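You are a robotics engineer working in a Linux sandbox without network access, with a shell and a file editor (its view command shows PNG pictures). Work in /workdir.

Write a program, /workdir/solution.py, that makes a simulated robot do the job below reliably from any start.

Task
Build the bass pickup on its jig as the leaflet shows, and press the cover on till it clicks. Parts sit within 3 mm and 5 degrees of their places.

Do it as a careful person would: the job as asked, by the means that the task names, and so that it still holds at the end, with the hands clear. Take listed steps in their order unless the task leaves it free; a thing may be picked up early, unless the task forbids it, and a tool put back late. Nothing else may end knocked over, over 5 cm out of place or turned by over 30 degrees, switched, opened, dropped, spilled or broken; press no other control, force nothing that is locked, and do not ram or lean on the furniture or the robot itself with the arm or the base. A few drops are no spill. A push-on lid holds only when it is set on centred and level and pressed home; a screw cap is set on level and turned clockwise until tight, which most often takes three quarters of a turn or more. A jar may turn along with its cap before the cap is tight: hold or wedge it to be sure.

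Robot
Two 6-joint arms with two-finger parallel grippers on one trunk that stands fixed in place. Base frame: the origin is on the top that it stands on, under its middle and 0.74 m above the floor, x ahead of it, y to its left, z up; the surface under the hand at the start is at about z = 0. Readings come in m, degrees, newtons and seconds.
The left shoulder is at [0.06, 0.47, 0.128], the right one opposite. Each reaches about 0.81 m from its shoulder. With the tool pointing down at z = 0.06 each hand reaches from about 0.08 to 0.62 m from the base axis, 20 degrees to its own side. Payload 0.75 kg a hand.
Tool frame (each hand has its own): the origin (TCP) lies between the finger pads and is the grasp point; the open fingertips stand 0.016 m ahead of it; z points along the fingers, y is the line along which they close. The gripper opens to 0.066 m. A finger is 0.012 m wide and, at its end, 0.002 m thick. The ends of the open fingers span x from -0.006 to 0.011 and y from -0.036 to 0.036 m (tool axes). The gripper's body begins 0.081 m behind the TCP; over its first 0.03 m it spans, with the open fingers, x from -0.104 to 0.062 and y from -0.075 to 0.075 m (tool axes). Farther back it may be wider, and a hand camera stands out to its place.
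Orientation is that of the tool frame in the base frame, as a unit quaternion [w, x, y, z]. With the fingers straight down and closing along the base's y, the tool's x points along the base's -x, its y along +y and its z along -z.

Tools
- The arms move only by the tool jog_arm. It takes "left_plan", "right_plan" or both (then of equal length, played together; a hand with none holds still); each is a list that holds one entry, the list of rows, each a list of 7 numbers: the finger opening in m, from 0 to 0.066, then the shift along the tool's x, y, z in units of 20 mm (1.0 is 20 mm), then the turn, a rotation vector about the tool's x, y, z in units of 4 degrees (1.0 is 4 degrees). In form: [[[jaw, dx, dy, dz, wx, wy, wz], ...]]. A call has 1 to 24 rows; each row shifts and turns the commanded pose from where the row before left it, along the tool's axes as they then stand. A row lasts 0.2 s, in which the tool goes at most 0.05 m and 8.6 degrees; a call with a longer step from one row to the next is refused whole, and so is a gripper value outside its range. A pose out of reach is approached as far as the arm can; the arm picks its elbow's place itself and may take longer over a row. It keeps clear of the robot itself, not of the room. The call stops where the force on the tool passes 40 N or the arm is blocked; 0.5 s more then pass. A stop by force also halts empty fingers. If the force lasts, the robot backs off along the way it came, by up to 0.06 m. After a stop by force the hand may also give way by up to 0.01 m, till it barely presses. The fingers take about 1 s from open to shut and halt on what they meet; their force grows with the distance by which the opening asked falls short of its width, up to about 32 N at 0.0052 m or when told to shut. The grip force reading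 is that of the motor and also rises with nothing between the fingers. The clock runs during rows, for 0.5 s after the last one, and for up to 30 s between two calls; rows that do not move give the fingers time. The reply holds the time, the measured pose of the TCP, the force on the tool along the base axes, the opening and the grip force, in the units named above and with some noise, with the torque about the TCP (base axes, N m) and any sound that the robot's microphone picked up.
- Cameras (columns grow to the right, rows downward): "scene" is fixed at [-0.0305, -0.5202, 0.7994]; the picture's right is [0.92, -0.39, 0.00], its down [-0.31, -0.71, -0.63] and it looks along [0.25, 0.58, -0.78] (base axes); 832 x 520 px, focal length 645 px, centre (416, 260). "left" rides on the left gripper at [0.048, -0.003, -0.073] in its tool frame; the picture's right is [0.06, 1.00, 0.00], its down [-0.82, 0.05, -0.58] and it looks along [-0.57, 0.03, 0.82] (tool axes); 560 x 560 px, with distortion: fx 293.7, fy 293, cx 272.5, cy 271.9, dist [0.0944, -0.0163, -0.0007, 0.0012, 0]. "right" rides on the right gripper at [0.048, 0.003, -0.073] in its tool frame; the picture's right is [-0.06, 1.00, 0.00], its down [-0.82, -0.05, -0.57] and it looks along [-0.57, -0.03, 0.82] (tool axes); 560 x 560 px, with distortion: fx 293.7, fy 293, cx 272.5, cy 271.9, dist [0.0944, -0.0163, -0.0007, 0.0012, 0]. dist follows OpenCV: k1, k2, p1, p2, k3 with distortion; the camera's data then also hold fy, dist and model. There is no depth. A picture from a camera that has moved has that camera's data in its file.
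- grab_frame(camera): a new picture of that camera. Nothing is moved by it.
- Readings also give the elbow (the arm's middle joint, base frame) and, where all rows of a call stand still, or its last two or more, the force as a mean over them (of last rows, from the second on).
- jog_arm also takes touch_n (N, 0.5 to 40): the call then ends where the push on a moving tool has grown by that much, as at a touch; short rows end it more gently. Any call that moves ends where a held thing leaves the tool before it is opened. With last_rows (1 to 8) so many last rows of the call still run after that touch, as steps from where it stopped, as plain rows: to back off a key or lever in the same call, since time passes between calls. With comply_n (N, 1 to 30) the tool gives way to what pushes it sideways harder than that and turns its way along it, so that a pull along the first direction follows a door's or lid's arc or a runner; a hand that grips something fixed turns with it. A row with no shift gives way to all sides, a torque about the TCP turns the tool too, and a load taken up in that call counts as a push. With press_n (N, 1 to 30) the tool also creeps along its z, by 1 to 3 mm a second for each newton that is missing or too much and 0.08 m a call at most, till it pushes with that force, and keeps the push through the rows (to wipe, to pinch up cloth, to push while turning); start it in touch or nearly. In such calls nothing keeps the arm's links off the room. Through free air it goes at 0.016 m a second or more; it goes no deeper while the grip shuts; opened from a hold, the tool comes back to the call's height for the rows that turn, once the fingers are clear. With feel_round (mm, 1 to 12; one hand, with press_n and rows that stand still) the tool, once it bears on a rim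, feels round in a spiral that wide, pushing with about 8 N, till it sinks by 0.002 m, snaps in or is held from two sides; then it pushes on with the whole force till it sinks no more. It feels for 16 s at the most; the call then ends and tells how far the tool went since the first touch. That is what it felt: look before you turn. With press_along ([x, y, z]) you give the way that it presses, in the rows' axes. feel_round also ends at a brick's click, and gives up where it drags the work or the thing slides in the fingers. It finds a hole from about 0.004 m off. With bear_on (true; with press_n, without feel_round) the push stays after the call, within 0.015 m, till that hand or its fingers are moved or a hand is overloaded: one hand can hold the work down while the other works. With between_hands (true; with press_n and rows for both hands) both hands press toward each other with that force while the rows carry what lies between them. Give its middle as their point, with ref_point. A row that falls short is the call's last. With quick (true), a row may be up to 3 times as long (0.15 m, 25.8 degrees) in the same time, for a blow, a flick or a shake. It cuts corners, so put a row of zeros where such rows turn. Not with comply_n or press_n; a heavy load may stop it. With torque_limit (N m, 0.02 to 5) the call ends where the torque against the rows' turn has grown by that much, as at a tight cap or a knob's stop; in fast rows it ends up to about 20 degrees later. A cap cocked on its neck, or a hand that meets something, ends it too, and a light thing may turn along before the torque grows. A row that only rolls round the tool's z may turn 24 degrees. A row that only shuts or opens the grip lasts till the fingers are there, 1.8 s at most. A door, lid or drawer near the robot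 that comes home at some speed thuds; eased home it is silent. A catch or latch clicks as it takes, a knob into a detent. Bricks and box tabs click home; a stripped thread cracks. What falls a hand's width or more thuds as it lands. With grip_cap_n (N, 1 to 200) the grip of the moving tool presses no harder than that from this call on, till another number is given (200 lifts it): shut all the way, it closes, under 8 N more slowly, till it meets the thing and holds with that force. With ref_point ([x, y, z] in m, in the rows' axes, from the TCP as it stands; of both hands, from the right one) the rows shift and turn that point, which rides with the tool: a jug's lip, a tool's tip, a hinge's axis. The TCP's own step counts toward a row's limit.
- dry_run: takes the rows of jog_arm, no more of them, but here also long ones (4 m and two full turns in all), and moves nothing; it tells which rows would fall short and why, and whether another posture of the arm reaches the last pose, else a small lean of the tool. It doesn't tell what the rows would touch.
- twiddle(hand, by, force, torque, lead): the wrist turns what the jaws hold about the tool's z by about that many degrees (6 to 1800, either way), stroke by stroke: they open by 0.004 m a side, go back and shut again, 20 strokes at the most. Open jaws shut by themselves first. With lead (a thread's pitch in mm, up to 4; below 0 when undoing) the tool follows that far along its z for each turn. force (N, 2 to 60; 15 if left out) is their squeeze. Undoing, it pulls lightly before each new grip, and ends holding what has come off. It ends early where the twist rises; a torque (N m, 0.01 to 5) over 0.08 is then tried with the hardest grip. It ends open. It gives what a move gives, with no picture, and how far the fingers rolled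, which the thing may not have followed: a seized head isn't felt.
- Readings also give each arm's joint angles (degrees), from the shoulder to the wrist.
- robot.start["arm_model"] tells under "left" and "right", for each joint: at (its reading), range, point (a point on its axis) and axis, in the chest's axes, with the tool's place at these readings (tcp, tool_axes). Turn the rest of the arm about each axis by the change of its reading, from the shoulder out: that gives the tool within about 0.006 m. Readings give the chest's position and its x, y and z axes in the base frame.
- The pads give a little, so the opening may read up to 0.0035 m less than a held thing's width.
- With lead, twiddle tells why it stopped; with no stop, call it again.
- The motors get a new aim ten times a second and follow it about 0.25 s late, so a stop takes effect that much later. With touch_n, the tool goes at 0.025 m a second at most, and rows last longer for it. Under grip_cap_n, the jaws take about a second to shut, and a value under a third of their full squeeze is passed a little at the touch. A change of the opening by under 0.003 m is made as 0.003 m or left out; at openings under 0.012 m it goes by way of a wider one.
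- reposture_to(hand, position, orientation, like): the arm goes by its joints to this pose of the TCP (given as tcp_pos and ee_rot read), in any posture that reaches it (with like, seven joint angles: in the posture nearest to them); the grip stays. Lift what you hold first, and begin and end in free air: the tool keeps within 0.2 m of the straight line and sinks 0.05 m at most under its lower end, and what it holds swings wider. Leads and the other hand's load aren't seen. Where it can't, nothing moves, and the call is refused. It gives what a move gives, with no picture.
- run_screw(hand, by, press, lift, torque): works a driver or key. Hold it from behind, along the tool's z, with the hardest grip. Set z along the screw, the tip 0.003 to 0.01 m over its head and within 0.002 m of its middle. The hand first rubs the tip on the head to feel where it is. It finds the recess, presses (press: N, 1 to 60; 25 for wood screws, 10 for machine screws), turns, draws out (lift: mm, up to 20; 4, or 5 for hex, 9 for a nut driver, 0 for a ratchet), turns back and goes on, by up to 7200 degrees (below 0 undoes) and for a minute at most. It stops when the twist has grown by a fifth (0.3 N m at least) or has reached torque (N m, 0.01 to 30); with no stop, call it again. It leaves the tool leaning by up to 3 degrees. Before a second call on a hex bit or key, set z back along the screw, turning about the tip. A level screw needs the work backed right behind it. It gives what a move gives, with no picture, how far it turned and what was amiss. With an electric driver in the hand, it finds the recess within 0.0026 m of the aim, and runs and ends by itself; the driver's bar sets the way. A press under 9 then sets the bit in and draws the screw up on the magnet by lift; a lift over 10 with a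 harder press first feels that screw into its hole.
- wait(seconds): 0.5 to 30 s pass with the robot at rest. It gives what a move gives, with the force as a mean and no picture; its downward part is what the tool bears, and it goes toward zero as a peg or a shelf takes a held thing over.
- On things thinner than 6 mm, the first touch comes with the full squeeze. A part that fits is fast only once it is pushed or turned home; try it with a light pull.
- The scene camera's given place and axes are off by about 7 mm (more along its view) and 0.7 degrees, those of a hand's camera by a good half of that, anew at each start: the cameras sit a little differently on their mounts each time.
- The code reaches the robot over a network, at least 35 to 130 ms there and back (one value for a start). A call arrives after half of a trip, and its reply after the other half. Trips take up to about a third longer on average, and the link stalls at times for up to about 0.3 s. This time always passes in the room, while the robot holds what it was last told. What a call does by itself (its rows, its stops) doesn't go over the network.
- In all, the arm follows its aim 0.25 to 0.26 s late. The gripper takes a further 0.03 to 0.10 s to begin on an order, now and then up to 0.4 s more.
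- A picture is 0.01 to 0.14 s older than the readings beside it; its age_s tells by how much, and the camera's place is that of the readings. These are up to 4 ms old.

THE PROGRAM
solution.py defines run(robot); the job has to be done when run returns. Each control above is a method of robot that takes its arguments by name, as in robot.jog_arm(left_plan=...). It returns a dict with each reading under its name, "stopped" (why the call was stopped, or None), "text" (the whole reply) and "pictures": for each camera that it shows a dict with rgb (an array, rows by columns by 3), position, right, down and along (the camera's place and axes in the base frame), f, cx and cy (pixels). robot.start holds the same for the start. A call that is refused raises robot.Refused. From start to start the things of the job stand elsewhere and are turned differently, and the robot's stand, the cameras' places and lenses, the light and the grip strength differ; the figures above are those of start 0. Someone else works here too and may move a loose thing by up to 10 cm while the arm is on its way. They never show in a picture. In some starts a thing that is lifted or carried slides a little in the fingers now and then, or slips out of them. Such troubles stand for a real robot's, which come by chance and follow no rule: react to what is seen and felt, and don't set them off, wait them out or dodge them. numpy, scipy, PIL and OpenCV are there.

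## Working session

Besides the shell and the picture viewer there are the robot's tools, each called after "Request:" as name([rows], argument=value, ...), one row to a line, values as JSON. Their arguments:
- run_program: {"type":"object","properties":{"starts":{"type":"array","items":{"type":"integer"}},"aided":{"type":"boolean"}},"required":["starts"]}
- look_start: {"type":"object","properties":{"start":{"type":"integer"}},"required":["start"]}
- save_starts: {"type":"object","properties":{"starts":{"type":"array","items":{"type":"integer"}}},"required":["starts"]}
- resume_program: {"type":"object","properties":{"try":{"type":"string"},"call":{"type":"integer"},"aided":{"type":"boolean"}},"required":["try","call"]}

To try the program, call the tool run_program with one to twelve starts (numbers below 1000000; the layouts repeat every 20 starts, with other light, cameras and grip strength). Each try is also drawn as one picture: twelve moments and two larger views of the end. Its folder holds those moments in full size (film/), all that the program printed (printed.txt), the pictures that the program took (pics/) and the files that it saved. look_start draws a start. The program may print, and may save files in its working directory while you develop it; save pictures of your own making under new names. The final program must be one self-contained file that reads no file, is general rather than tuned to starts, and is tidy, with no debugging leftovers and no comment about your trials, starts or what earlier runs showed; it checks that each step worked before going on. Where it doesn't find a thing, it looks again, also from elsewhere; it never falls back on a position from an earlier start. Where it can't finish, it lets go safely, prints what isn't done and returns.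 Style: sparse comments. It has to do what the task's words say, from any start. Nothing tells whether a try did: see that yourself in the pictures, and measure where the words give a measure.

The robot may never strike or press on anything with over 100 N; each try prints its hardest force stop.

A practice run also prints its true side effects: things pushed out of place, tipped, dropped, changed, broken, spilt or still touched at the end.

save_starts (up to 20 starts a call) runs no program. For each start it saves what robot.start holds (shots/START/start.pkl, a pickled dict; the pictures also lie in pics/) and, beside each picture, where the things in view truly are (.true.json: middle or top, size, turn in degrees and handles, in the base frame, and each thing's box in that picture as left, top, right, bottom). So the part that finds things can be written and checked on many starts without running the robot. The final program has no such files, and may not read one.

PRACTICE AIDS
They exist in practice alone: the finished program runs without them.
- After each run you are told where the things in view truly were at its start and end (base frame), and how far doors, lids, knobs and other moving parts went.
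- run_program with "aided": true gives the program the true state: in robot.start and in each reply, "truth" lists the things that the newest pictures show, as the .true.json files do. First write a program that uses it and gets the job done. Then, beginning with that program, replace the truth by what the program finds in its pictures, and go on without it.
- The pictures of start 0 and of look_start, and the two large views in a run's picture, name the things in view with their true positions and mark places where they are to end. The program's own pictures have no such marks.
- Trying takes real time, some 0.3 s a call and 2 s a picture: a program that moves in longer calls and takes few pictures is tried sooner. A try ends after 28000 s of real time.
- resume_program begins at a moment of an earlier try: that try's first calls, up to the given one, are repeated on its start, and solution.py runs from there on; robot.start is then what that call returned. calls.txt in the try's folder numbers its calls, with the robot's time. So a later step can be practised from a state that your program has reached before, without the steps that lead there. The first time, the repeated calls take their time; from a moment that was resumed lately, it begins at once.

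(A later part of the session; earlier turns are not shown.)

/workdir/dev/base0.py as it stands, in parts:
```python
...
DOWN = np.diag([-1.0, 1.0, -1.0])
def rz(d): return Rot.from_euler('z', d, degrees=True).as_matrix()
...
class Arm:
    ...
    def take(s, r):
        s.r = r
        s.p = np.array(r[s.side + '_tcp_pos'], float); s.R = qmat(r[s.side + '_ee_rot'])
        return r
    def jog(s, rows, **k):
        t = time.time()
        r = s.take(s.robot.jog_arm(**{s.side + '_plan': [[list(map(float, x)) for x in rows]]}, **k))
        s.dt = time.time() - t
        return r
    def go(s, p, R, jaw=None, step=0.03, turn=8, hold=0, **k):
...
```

```bash
cd /workdir; ls -R runs | head -80; head -40 runs/002_start0/printed.txt | cut -c1-600; head -20 runs/002_start0/calls.txt | cut -c1-200
cat > dev/mont.py <<'EOF'
import sys
from PIL import Image, ImageDraw
def mont(files, out, cols=3, scale=1.0):
    ims=[Image.open(f).convert('RGB') for f in files]
    ims=[i.resize((int(i.width*scale),int(i.height*scale)),Image.LANCZOS) for i in ims]
    w=max(i.width for i in ims); h=max(i.height for i in ims)
    W=Image.new('RGB',(w*cols,h*((len(ims)+cols-1)//cols)))
    for k,i in enumerate(ims):
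        ImageDraw.Draw(i).text((3,3),'/'.join(files[k].split('/')[-1:]),fill=(255,0,255))
        W.paste(i,((k%cols)*w,(k//cols)*h))
    W.save(out)
if __name__=='__main__':
    mont(sys.argv[4:],sys.argv[1],int(sys.argv[2]),float(sys.argv[3]))
EOF
```

```text
runs:
002_start0

runs/002_start0:
calls.txt
film
film.png
pics
printed.txt
solution.py

runs/002_start0/film:
00_0s.png
01_5s.png
02_5s.png
03_10s.png
04_10s.png
05_16s.png
06_16s.png
07_22s.png
08_22s.png
09_27s.png
10_27s.png
11_27s.png

runs/002_start0/pics:
000_left.json
000_left.png
000_right.json
000_right.png
000_scene.json
000_scene.png
005_right.json
005_right.png
009_right.json
009_right.png
011_right.json
011_right.png
013_right.json
013_right.png
016_right.json
016_right.png
018_right.json
018_right.png
020_right.json
020_right.png
022_right.json
022_right.png
025_right.json
025_right.png
028_left.json
028_left.png
030_left.json
030_left.png
033_left.json
033_left.png
035_left.json
035_left.png
037_right.json
037_right.png
040_right.json
040_right.png
['Refused', 'start']
time: 0.8
left_tcp_pos: [0.3274, 0.1318, 0.2255]
left_ee_rot: [-0.008, 0.002, 1.0, 0.01]
left_force: [-1.0, 0.9, -0.8]
left_mean force: [-0.9, 1.2, -0.77]
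left_wrist_torque: [-0.05, -0.01, 0.0]
left_grip_width: 0.066
left_grip_force: 0.0
left_joint angles: [51.7, 15.4, 0.0, 70.1, 0.0, 96.0, 51.4]
left_elbow: [0.145, 0.3621, 0.4011]
right_tcp_pos: [0.33, -0.1212, 0.2246]
right_ee_rot: [-0.004, -0.004, 1.0, -0.007]
right_force: [2.9, 2.7, 2.2]
right_mean force: [2.17, 2.57, 1.94]
right_wrist_torque: [-0.02, 0.08, 0.01]
right_grip_width: 0.066
right_grip_force: 0.1
right_joint angles: [52.2, 17.2, 0.0, 67.5, 0.0, 96.3, 51.8]
right_elbow: [0.149, -0.355, 0.397]
right joints allow a turn about the tool's z of: [120.0, -220.0]
chest position: [-0.0001, -0.0, 0.1279]
chest axes: [[1.0, 0.0, 0.0], [0.0, 1.0, 0.0], [0.0, 0.0, 1.0]]
dict_keys(['stopped', 'text', 'time', 'left_tcp_pos', 'left_ee_rot', 'left_force', 'left_mean force', 'left_wrist_torque', 'left_grip_width', 'left_grip_force', 'left_joint angles', 'left_elbow', 'right_tcp_pos', 'right_ee_rot', 'right_force', 'right_mean force', 'right_wrist_torque', 'right_grip_width', 'right_grip_force', 'right_joint angles', 'right_elbow', "right joints allow a turn about the tool's z of", 'chest position', 'chest axes', 'truth', 'pictures']) <class 'dict'> dict_keys([]) 0.4101414680480957
[ 0.33   -0.1212  0.2246] 0.3390171527862549
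[ 0.33   -0.1212  0.2245] 0.34648799896240234
[ 0.3299 -0.1213  0.2245] 0.37008094787597656
0.8544933795928955 dict_keys(['stopped', 'text', 'taken', 'truth', 'pictures']) taken dict_keys(['right'])
left go [0.25 0.3  0.2 ] err mm [ 0.  -1.  -0.8] deg [-0.23 -0.23 -0.23] None t 5.1 dt 0.9 F [1.8, -2.5, 0.6]
right go [ 0.3 -0.1  0.2] err mm [-0.5  0.3 -2.8] deg [-0.72  0.45  0.04] None t 6.7 dt 0.9 F [2.5, 4.8, 1.5]
right go [ 0.38 -0.1   0.2 ] err mm [-2.6 -5.5  2.8] deg [ 0.31 -0.13 -0.27] None t 7.9 dt 0.6 F [-3.6, -5.9, -2.2]
right go [0.38 0.02 0.2 ] err mm [1.6 2.3 2. ] deg [-0.3  -0.13 -0.2 ] None t 9.5 dt 0.8 F [-3.9, -9.0, -3.0]
right go [0.38 0.12 0.2 ] err mm [  3.1 -84.5   2.5] deg [-0.08 -0.27 -0.14] None t 10.4 dt 0.5 F [-1.2, -2.8, -0.8]
right go [0.34 0.12 0.12] err mm [ 40.  -80.2  75.8] deg [-0.11  0.09 -0.03] None t 11.2 dt 0.4 F [-0.7, -2.8, 0.3]
right go [0.34 0.02 0.12] err mm [-1.7  5.1 -8.2] deg [-1.    0.45  0.21] None t 12.6 dt 0.6 F [3.6, 9.6, 0.0]
right go [ 0.34 -0.1   0.12] err mm [ 0.4 -3.5 -0.5] deg [ 0.92 -0.38  0.13] None t 14.3 dt 0.8 F [2.3, 5.7, -0.3]
right go [0.25 0.   0.08] err mm [ 2.1 -4.1  4.5] deg [ 0.34 -1.03 -0.34] None t 15.9 dt 0.9 F [-2.8, -6.4, -1.1]
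right go [ 0.25 -0.2   0.15] err mm [-0.8  6.4  0.7] deg [0.23 0.46 0.23] None t 18.0 dt 1.0 F [2.0, 3.2, 1.3]
left go [0.206 0.21  0.12 ] err mm [ 1.2 -0.1  3.9] deg [-0.34 -0.23  0.23] None t 19.5 dt 0.8 F [0.6, -0.8, 1.7]
left go [0.206 0.21  0.07 ] err mm [-0.5 -1.2  2.1] deg [ 0.   -0.11  0.23] None t 20.5 dt 0.5 F [0.8, 0.5, 1.5]
1 0.8 s jog_arm
2 1.6 s jog_arm
3 2.3 s jog_arm
4 3.1 s jog_arm
5 3.1 s grab_frame
6 5.1 s jog_arm
7 6.7 s jog_arm
8 6.7 s grab_frame
9 7.9 s jog_arm
10 8.0 s grab_frame
11 9.5 s jog_arm
12 9.6 s grab_frame
13 10.4 s jog_arm
14 10.4 s grab_frame
15 11.2 s jog_arm
16 11.3 s grab_frame
17 12.6 s jog_arm
18 12.6 s grab_frame
19 14.3 s jog_arm
20 14.3 s grab_frame
```

```bash
cd /workdir; P=runs/002_start0/pics; python3 dev/mont.py dev/a.png 3 1 $P/009_right.png $P/011_right.png $P/013_right.png $P/018_right.png $P/020_right.png $P/022_right.png;  python3 dev/mont.py dev/b.png 3 1 $P/025_right.png $P/028_left.png $P/030_left.png $P/033_left.png $P/035_left.png $P/037_right.png $P/040_right.png
```

```text
(no output)
```

View /workdir/dev/a.png

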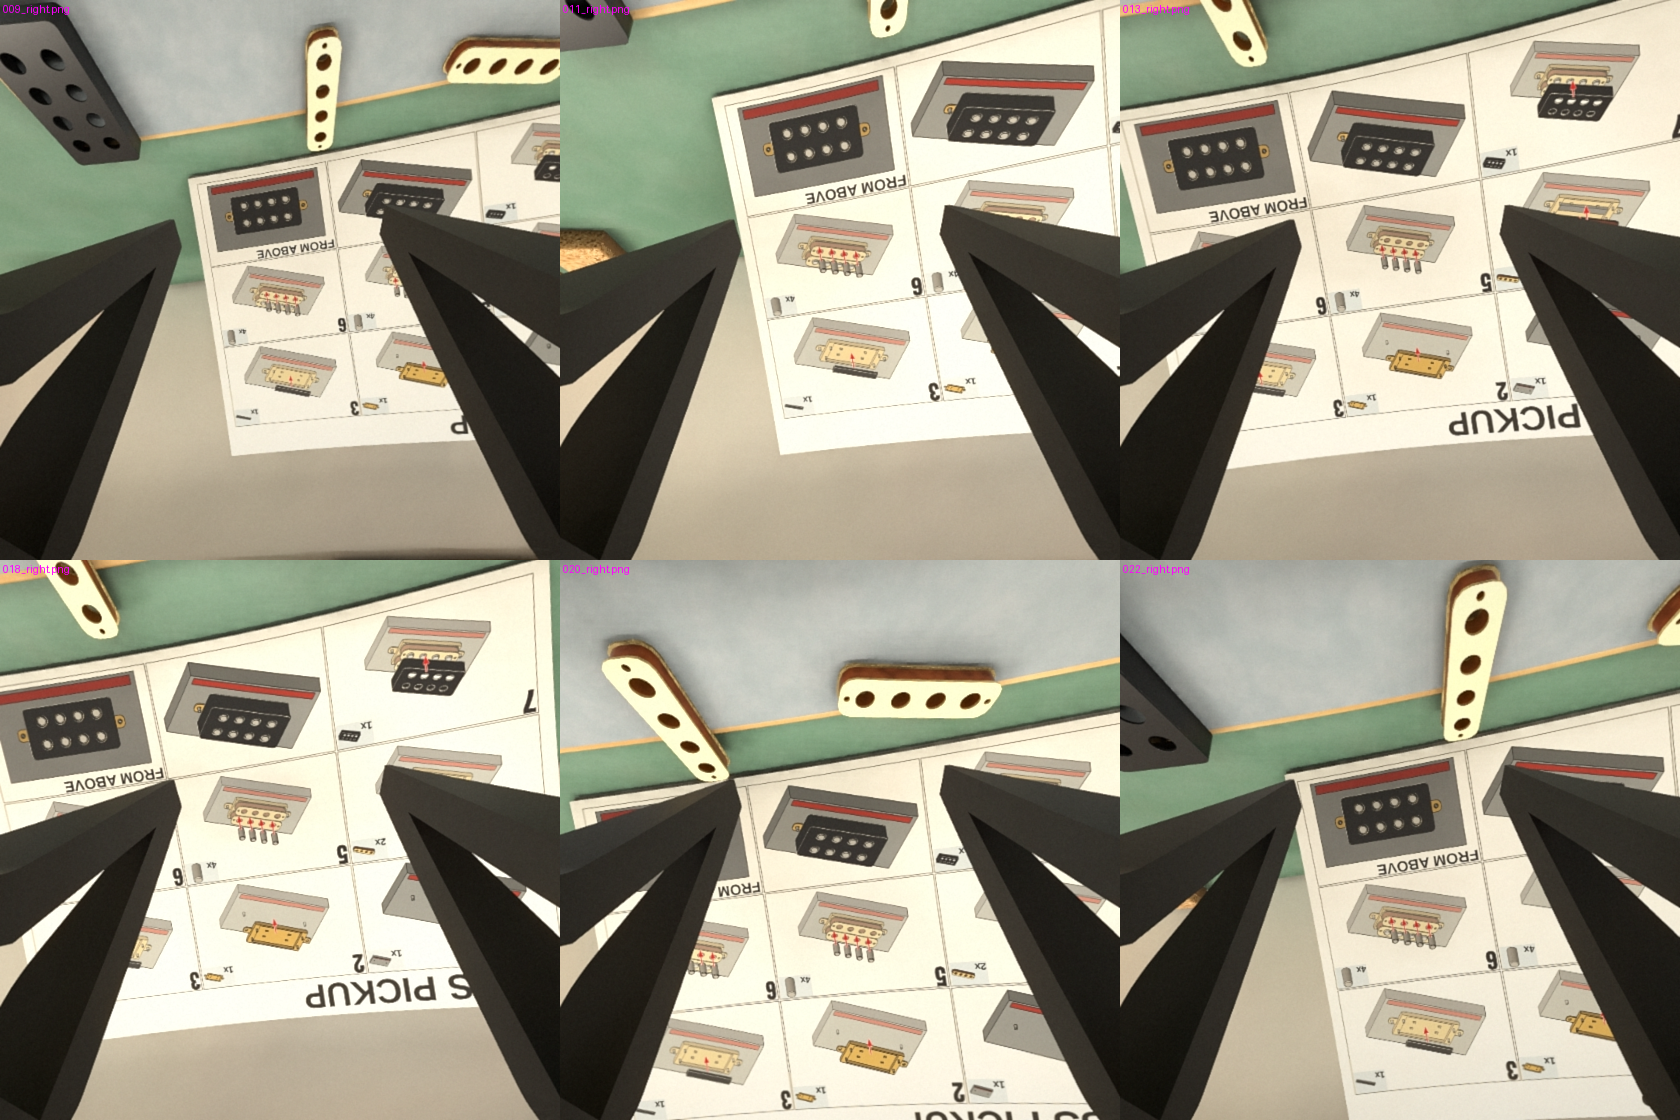

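View /workdir/dev/b.png

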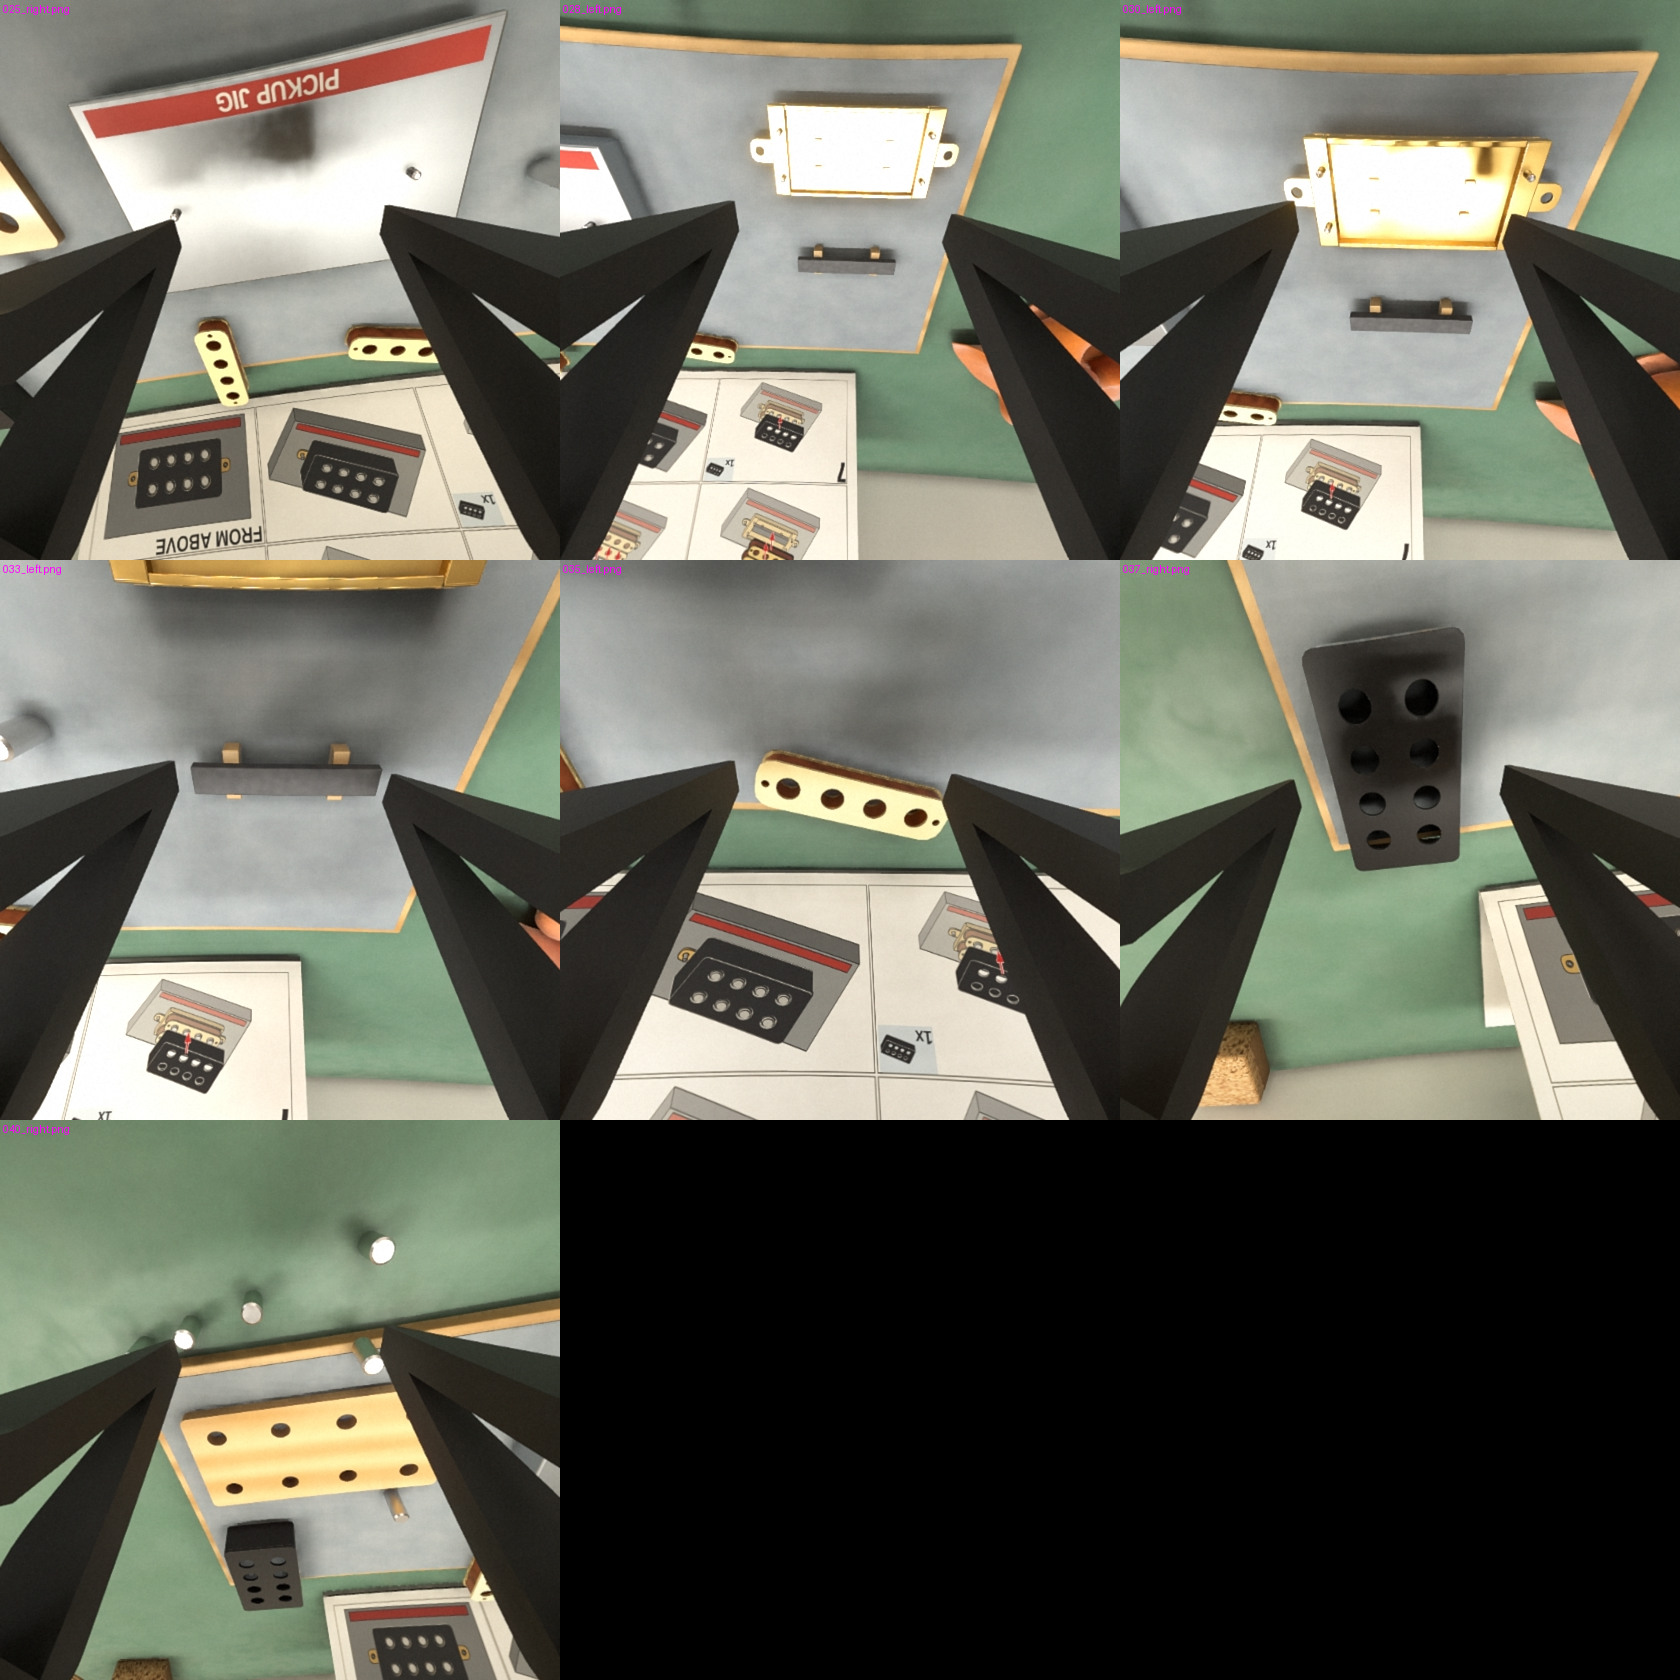

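```bash
cd /workdir; python3 -c "
from PIL import Image
P='runs/002_start0/pics/'
def c(f,b,s=4): 
    i=Image.open(f).convert('RGB').crop(b).rotate(180); return i.resize((520,int(520*i.height/i.width)),Image.BICUBIC)
ims=[c('shots/0/pics/000_left.png',(50,420,220,560)),c('shots/0/pics/000_right.png',(240,425,400,545)),c('shots/0/pics/000_left.png',(235,315,365,415)),c(P+'018_right.png',(185,205,335,300)),c(P+'022_right.png',(215,315,360,405)),c(P+'018_right.png',(345,45,510,150)),c(P+'035_left.png',(90,320,310,500)),c(P+'022_right.png',(170,185,370,320)),c(P+'022_right.png',(230,415,380,510))]
W=Image.new('RGB',(1560,1290))
for k,i in enumerate(ims): W.paste(i,((k%3)*520,(k//3)*430))
W.save('dev/a.png')
i=Image.open(P+'030_left.png').crop((150,110,460,270)).resize((1550,800),Image.BICUBIC); i.save('dev/b.png')
"
```

```text
(no output)
```

View /workdir/dev/a.png

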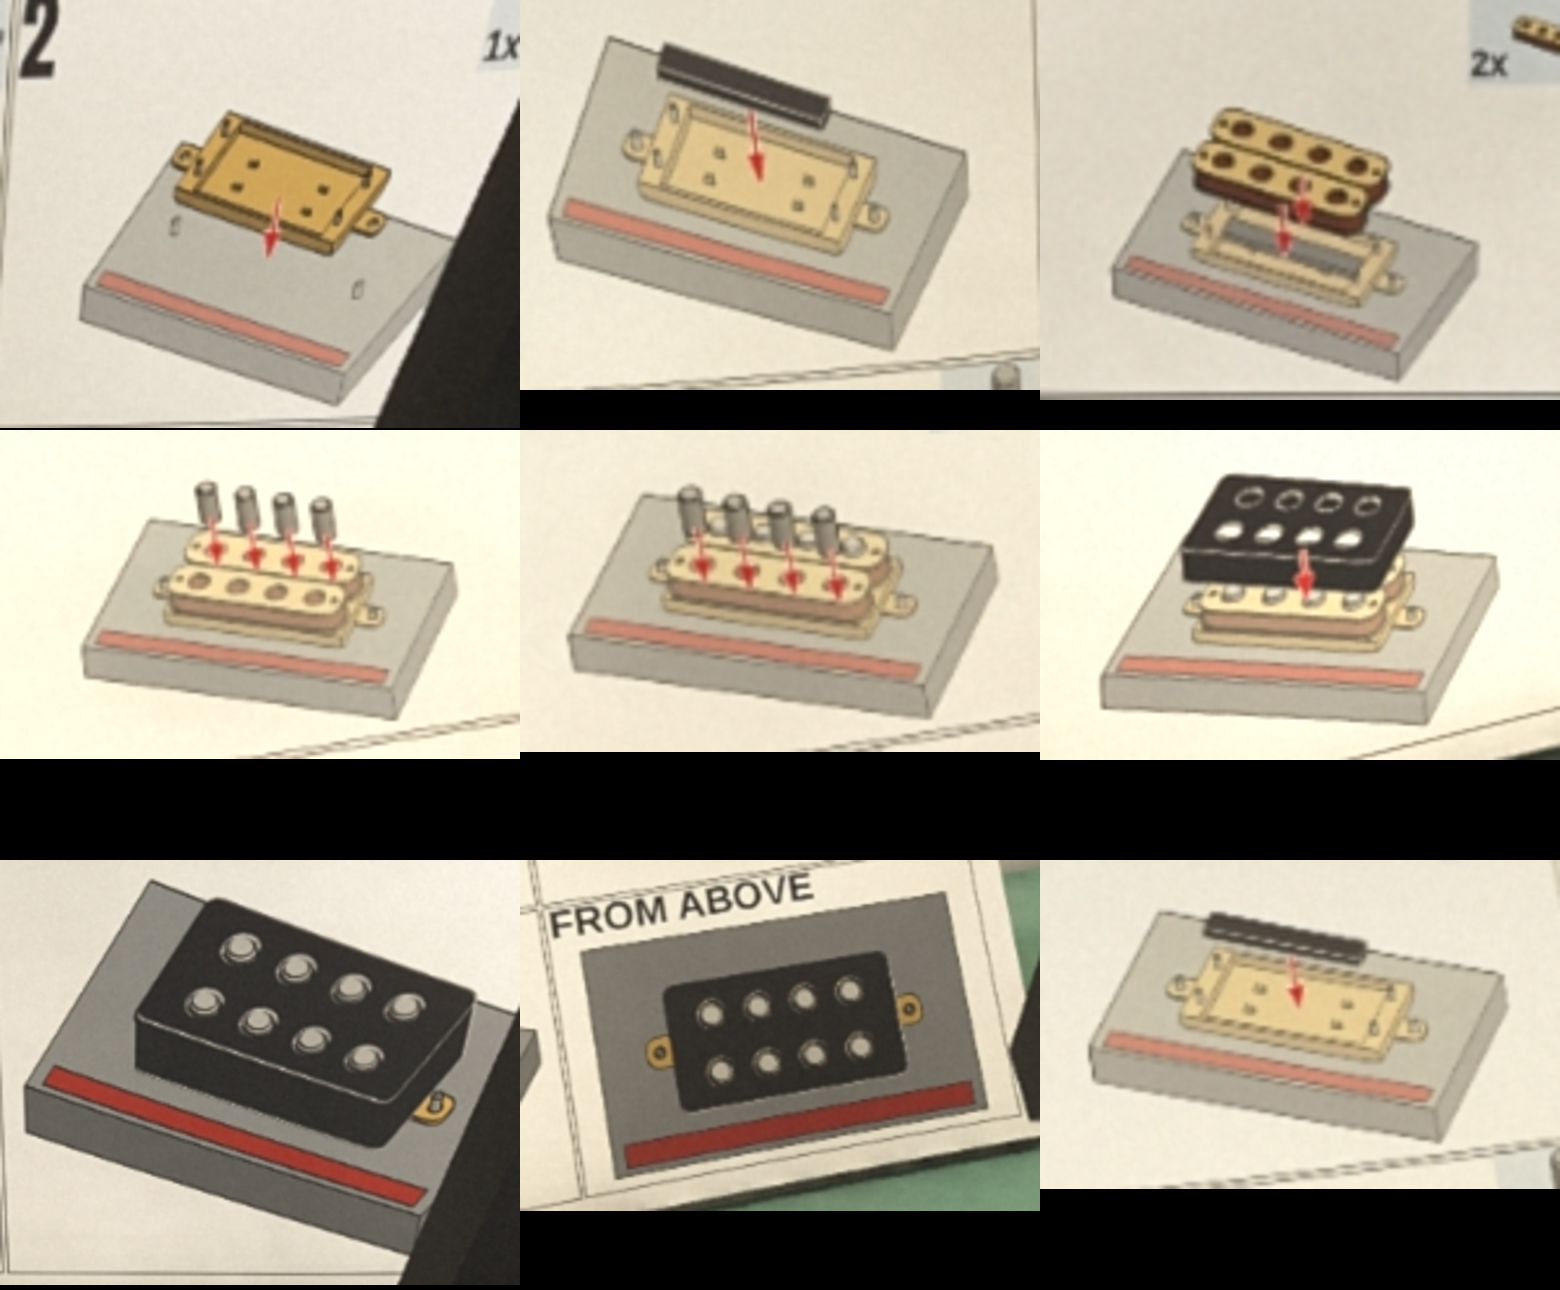

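View /workdir/dev/b.png

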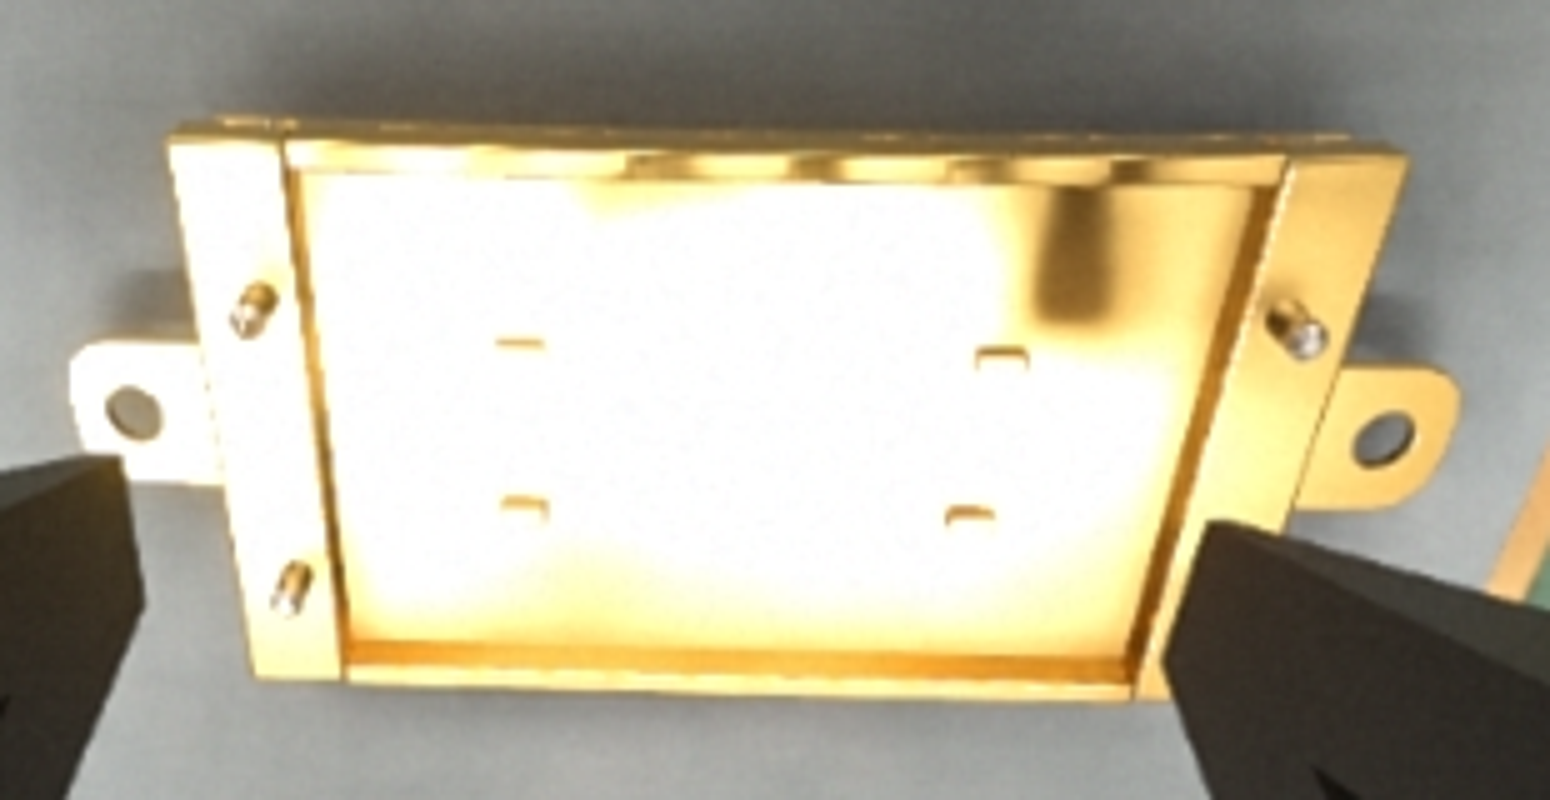

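```bash
cd /workdir && cat dev/base0.py > solution.py; cat >> solution.py <<'EOF'

def run(robot):
    L, R = Arm(robot, 'left'), Arm(robot, 'right')
    log=[]
    cp, cR = R.p.copy(), R.R.copy()
    def cmd(p, Rm=None, hold=0, pic=False, tag='', n=None):
        nonlocal cp, cR
        Rm = cR if Rm is None else Rm
        p=np.array(p,float)
        w = Rot.from_matrix(cR.T @ Rm).as_rotvec()
        n = n or int(max(1, np.ceil(np.linalg.norm(p - cp) / 0.03), np.ceil(np.degrees(np.linalg.norm(w)) / 8)))
        rows=[]; d=(p-cp)/n
        for i in range(n):
            rows.append([0.066, *(cR.T @ d / 0.02), *(np.degrees(w) / n / 4)])
            cR = cR @ Rot.from_rotvec(w / n).as_matrix()
        cp=p
        r=R.jog(rows+[[0.066,0,0,0,0,0,0]]*hold)
        e=dict(cp=cp.copy(),cR=cR.copy(),r={k:v for k,v in r.items() if k!='truth'},tag=tag)
        if pic: e['pic']=robot.grab_frame(camera='right')['pictures']['right']
        log.append(e)
        print(tag,'cmd',np.round(cp*1000,1),'err',np.round((R.p-cp)*1000,1),np.round(np.degrees(Rot.from_matrix(R.R@cR.T).as_rotvec()),2),r['right_joint angles'],r['right_force'],r['stopped'])
    L.go([0.25,0.3,0.2], DOWN)
    P=np.array([0.25,0.0,0.11])
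    cmd(P, rz(90)@DOWN, pic=True)
    for i in range(3): cmd(P, hold=5, tag='hold')
    r=robot.wait(seconds=10); R.take(r); print('wait',np.round((R.p-cp)*1000,1)); print(r['text'])
    for ax in range(3):
        e=np.eye(3)[ax]
        for k in list(range(1,11))+list(range(9,-11,-1))+list(range(-9,1)):
            cmd(P+e*k*0.001, tag='ax%d'%ax, pic=(k in (10,-10,0)))
    for k in range(1,15): cmd(P+np.array([k*0.0003,0,0]),tag='tiny')
    pickle.dump(log,open('log.pkl','wb'))
EOF
```

```text
(no output)
```

Request:
run_program(starts=[0])

```text
start 0: the program ran to its end; ended at 124 s after 153 calls; force stops 0; side effects: none; picture: runs/003_start0/film.png
truly, at the start (base frame, m): pickup baseplate middle [0.206, 0.21, 0.027], turned -90.0 degrees; bar magnet middle [0.281, 0.21, 0.023], turned -90.0 degrees; pickup coil middle [0.376, -0.058, 0.019], turned 179.0 degrees; pickup coil middle [0.378, 0.072, 0.019], turned 77.0 degrees; pole piece middle [0.122, -0.152, 0.01], turned -111.0 degrees; pole piece middle [0.163, -0.157, 0.023], turned 128.0 degrees; pole piece middle [0.268, 0.121, 0.023], turned -24.0 degrees; pole piece middle [0.151, -0.263, 0.01], turned 145.0 degrees; pole piece middle [0.141, 0.128, 0.01], turned -85.0 degrees; pole piece middle [0.137, -0.205, 0.01], turned -171.0 degrees; pole piece middle [0.277, -0.137, 0.023], turned 17.0 degrees; pole piece middle [0.144, -0.237, 0.01], turned 33.0 degrees; pickup cover middle [0.345, -0.233, 0.023], turned -2.0 degrees; pickup jig middle [0.251, 0.005, 0.026], turned -90.0 degrees; pickup work board middle [0.276, 0.005, 0.011], turned -90.0 degrees; bass pickup leaflet middle [0.537, 0.02, 0.133], turned -89.0 degrees
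truly, at the end (base frame, m): pickup baseplate middle [0.206, 0.21, 0.027], turned -90.0 degrees; bar magnet middle [0.281, 0.21, 0.023], turned -90.0 degrees; pickup coil middle [0.376, -0.058, 0.019], turned 179.0 degrees; pickup coil middle [0.378, 0.072, 0.019], turned 77.0 degrees; pole piece middle [0.122, -0.152, 0.01], turned -111.0 degrees; pole piece middle [0.268, 0.121, 0.023], turned -24.0 degrees; pole piece middle [0.141, 0.128, 0.01], turned -85.0 degrees; pole piece middle [0.137, -0.205, 0.01], turned -171.0 degrees; pole piece middle [0.144, -0.237, 0.01], turned 33.0 degrees; pickup cover middle [0.345, -0.233, 0.023], turned -2.0 degrees; pickup jig middle [0.251, 0.005, 0.026], turned -90.0 degrees; pickup work board middle [0.276, 0.005, 0.011], turned -90.0 degrees; flannel middle [0.365, 0.433, 0.02], its own corners [[0.36, 0.536, 0.001], [0.299, 0.426, 0.002], [0.37, 0.309, 0.014], [0.435, 0.53, 0.001]], 30% lying open; bass pickup leaflet middle [0.537, 0.02, 0.133], turned -89.0 degrees
, 0.0, 66.4, -0.5, 81.7, -21.9] [-2.5, -6.5, -1.8] None
ax2 cmd [250.   0. 107.] err [ 0.1 -1.5 -1.8] [-0.49 -0.32  0.  ] [68.1, 32.3, 0.0, 66.3, -0.5, 81.8, -21.9] [-1.2, -3.7, -1.2] None
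ax2 cmd [250.   0. 108.] err [-0.1 -1.9 -2.7] [-0.57 -0.24  0.  ] [68.1, 32.3, 0.0, 66.3, -0.5, 82.0, -21.9] [-2.0, -4.8, -1.4] None
ax2 cmd [250.   0. 109.] err [-0.3 -1.8 -3.7] [-0.73 -0.24  0.  ] [68.1, 32.3, 0.0, 66.3, -0.5, 82.1, -21.9] [-2.2, -3.5, -1.0] None
ax2 cmd [250.   0. 110.] err [-0.1 -2.  -3.2] [-0.81 -0.16  0.  ] [68.1, 32.3, 0.0, 66.0, -0.5, 82.4, -21.9] [-1.5, -4.7, -2.3] None
tiny cmd [250.3   0.  110. ] err [-0.3 -1.9 -3. ] [-0.73 -0.24  0.  ] [68.1, 32.3, 0.0, 66.0, -0.5, 82.4, -21.9] [-2.1, -4.7, -1.5] None
tiny cmd [250.6   0.  110. ] err [-0.6 -1.8 -2.9] [-0.73 -0.24  0.  ] [68.1, 32.3, 0.0, 65.9, -0.5, 82.4, -21.9] [-1.7, -1.8, 0.0] None
tiny cmd [250.9   0.  110. ] err [-1.1 -1.7 -2.3] [-0.81 -0.16  0.  ] [68.1, 32.3, 0.0, 65.8, -0.5, 82.6, -21.9] [-2.5, -5.8, -1.5] None
tiny cmd [251.2   0.  110. ] err [-1.  -1.  -0.9] [-0.57 -0.24  0.  ] [68.1, 32.3, 0.0, 65.5, -0.5, 82.6, -21.9] [-2.2, -7.5, -2.4] None
tiny cmd [251.5   0.  110. ] err [-1.3 -0.9 -0.8] [-0.57 -0.24  0.  ] [68.1, 32.3, 0.0, 65.5, -0.5, 82.6, -21.9] [-0.8, -1.4, -0.2] None
tiny cmd [251.8   0.  110. ] err [-1.5 -0.8 -0.8] [-0.49 -0.32  0.  ] [68.1, 32.3, 0.0, 65.5, -0.5, 82.6, -21.9] [-1.7, -2.3, -0.6] None
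tiny cmd [252.1   0.  110. ] err [-1.7 -0.8 -0.8] [-0.49 -0.32  0.  ] [68.1, 32.3, 0.0, 65.5, -0.5, 82.6, -21.9] [-0.6, -1.5, -0.5] None
tiny cmd [252.4   0.  110. ] err [-1.9 -0.7 -0.7] [-0.49 -0.32  0.  ] [68.1, 32.3, 0.0, 65.5, -0.5, 82.6, -21.9] [-0.7, -1.9, 0.2] None
tiny cmd [252.7   0.  110. ] err [-2.2 -0.7 -0.7] [-0.49 -0.32  0.  ] [68.1, 32.3, 0.0, 65.5, -0.5, 82.6, -21.9] [-1.3, -1.8, 0.0] None
tiny cmd [253.   0. 110.] err [-2.4 -0.7 -0.7] [-0.49 -0.32  0.  ] [68.1, 32.3, 0.0, 65.4, -0.5, 82.6, -21.9] [-2.9, -6.6, -1.6] None
tiny cmd [253.3   0.  110. ] err [-2.6 -0.6 -0.6] [-0.49 -0.32  0.  ] [68.1, 32.3, 0.0, 65.4, -0.5, 82.6, -21.9] [-2.6, -7.5, -1.3] None
tiny cmd [253.6   0.  110. ] err [-2.  -0.8 -0.3] [-0.49 -0.32  0.  ] [68.0, 32.3, 0.0, 65.4, -0.5, 82.6, -22.0] [-0.9, -2.4, -0.2] None
tiny cmd [253.9   0.  110. ] err [-2.2 -0.8 -0.1] [-0.49 -0.32  0.  ] [68.0, 32.4, 0.0, 65.3, -0.5, 82.7, -22.0] [-3.1, -7.6, -1.1] None
tiny cmd [254.2   0.  110. ] err [-1.5 -1.1  0. ] [-0.49 -0.32  0.  ] [67.8, 32.4, 0.0, 65.3, -0.5, 82.7, -22.1] [-3.0, -6.4, -0.2] None
```

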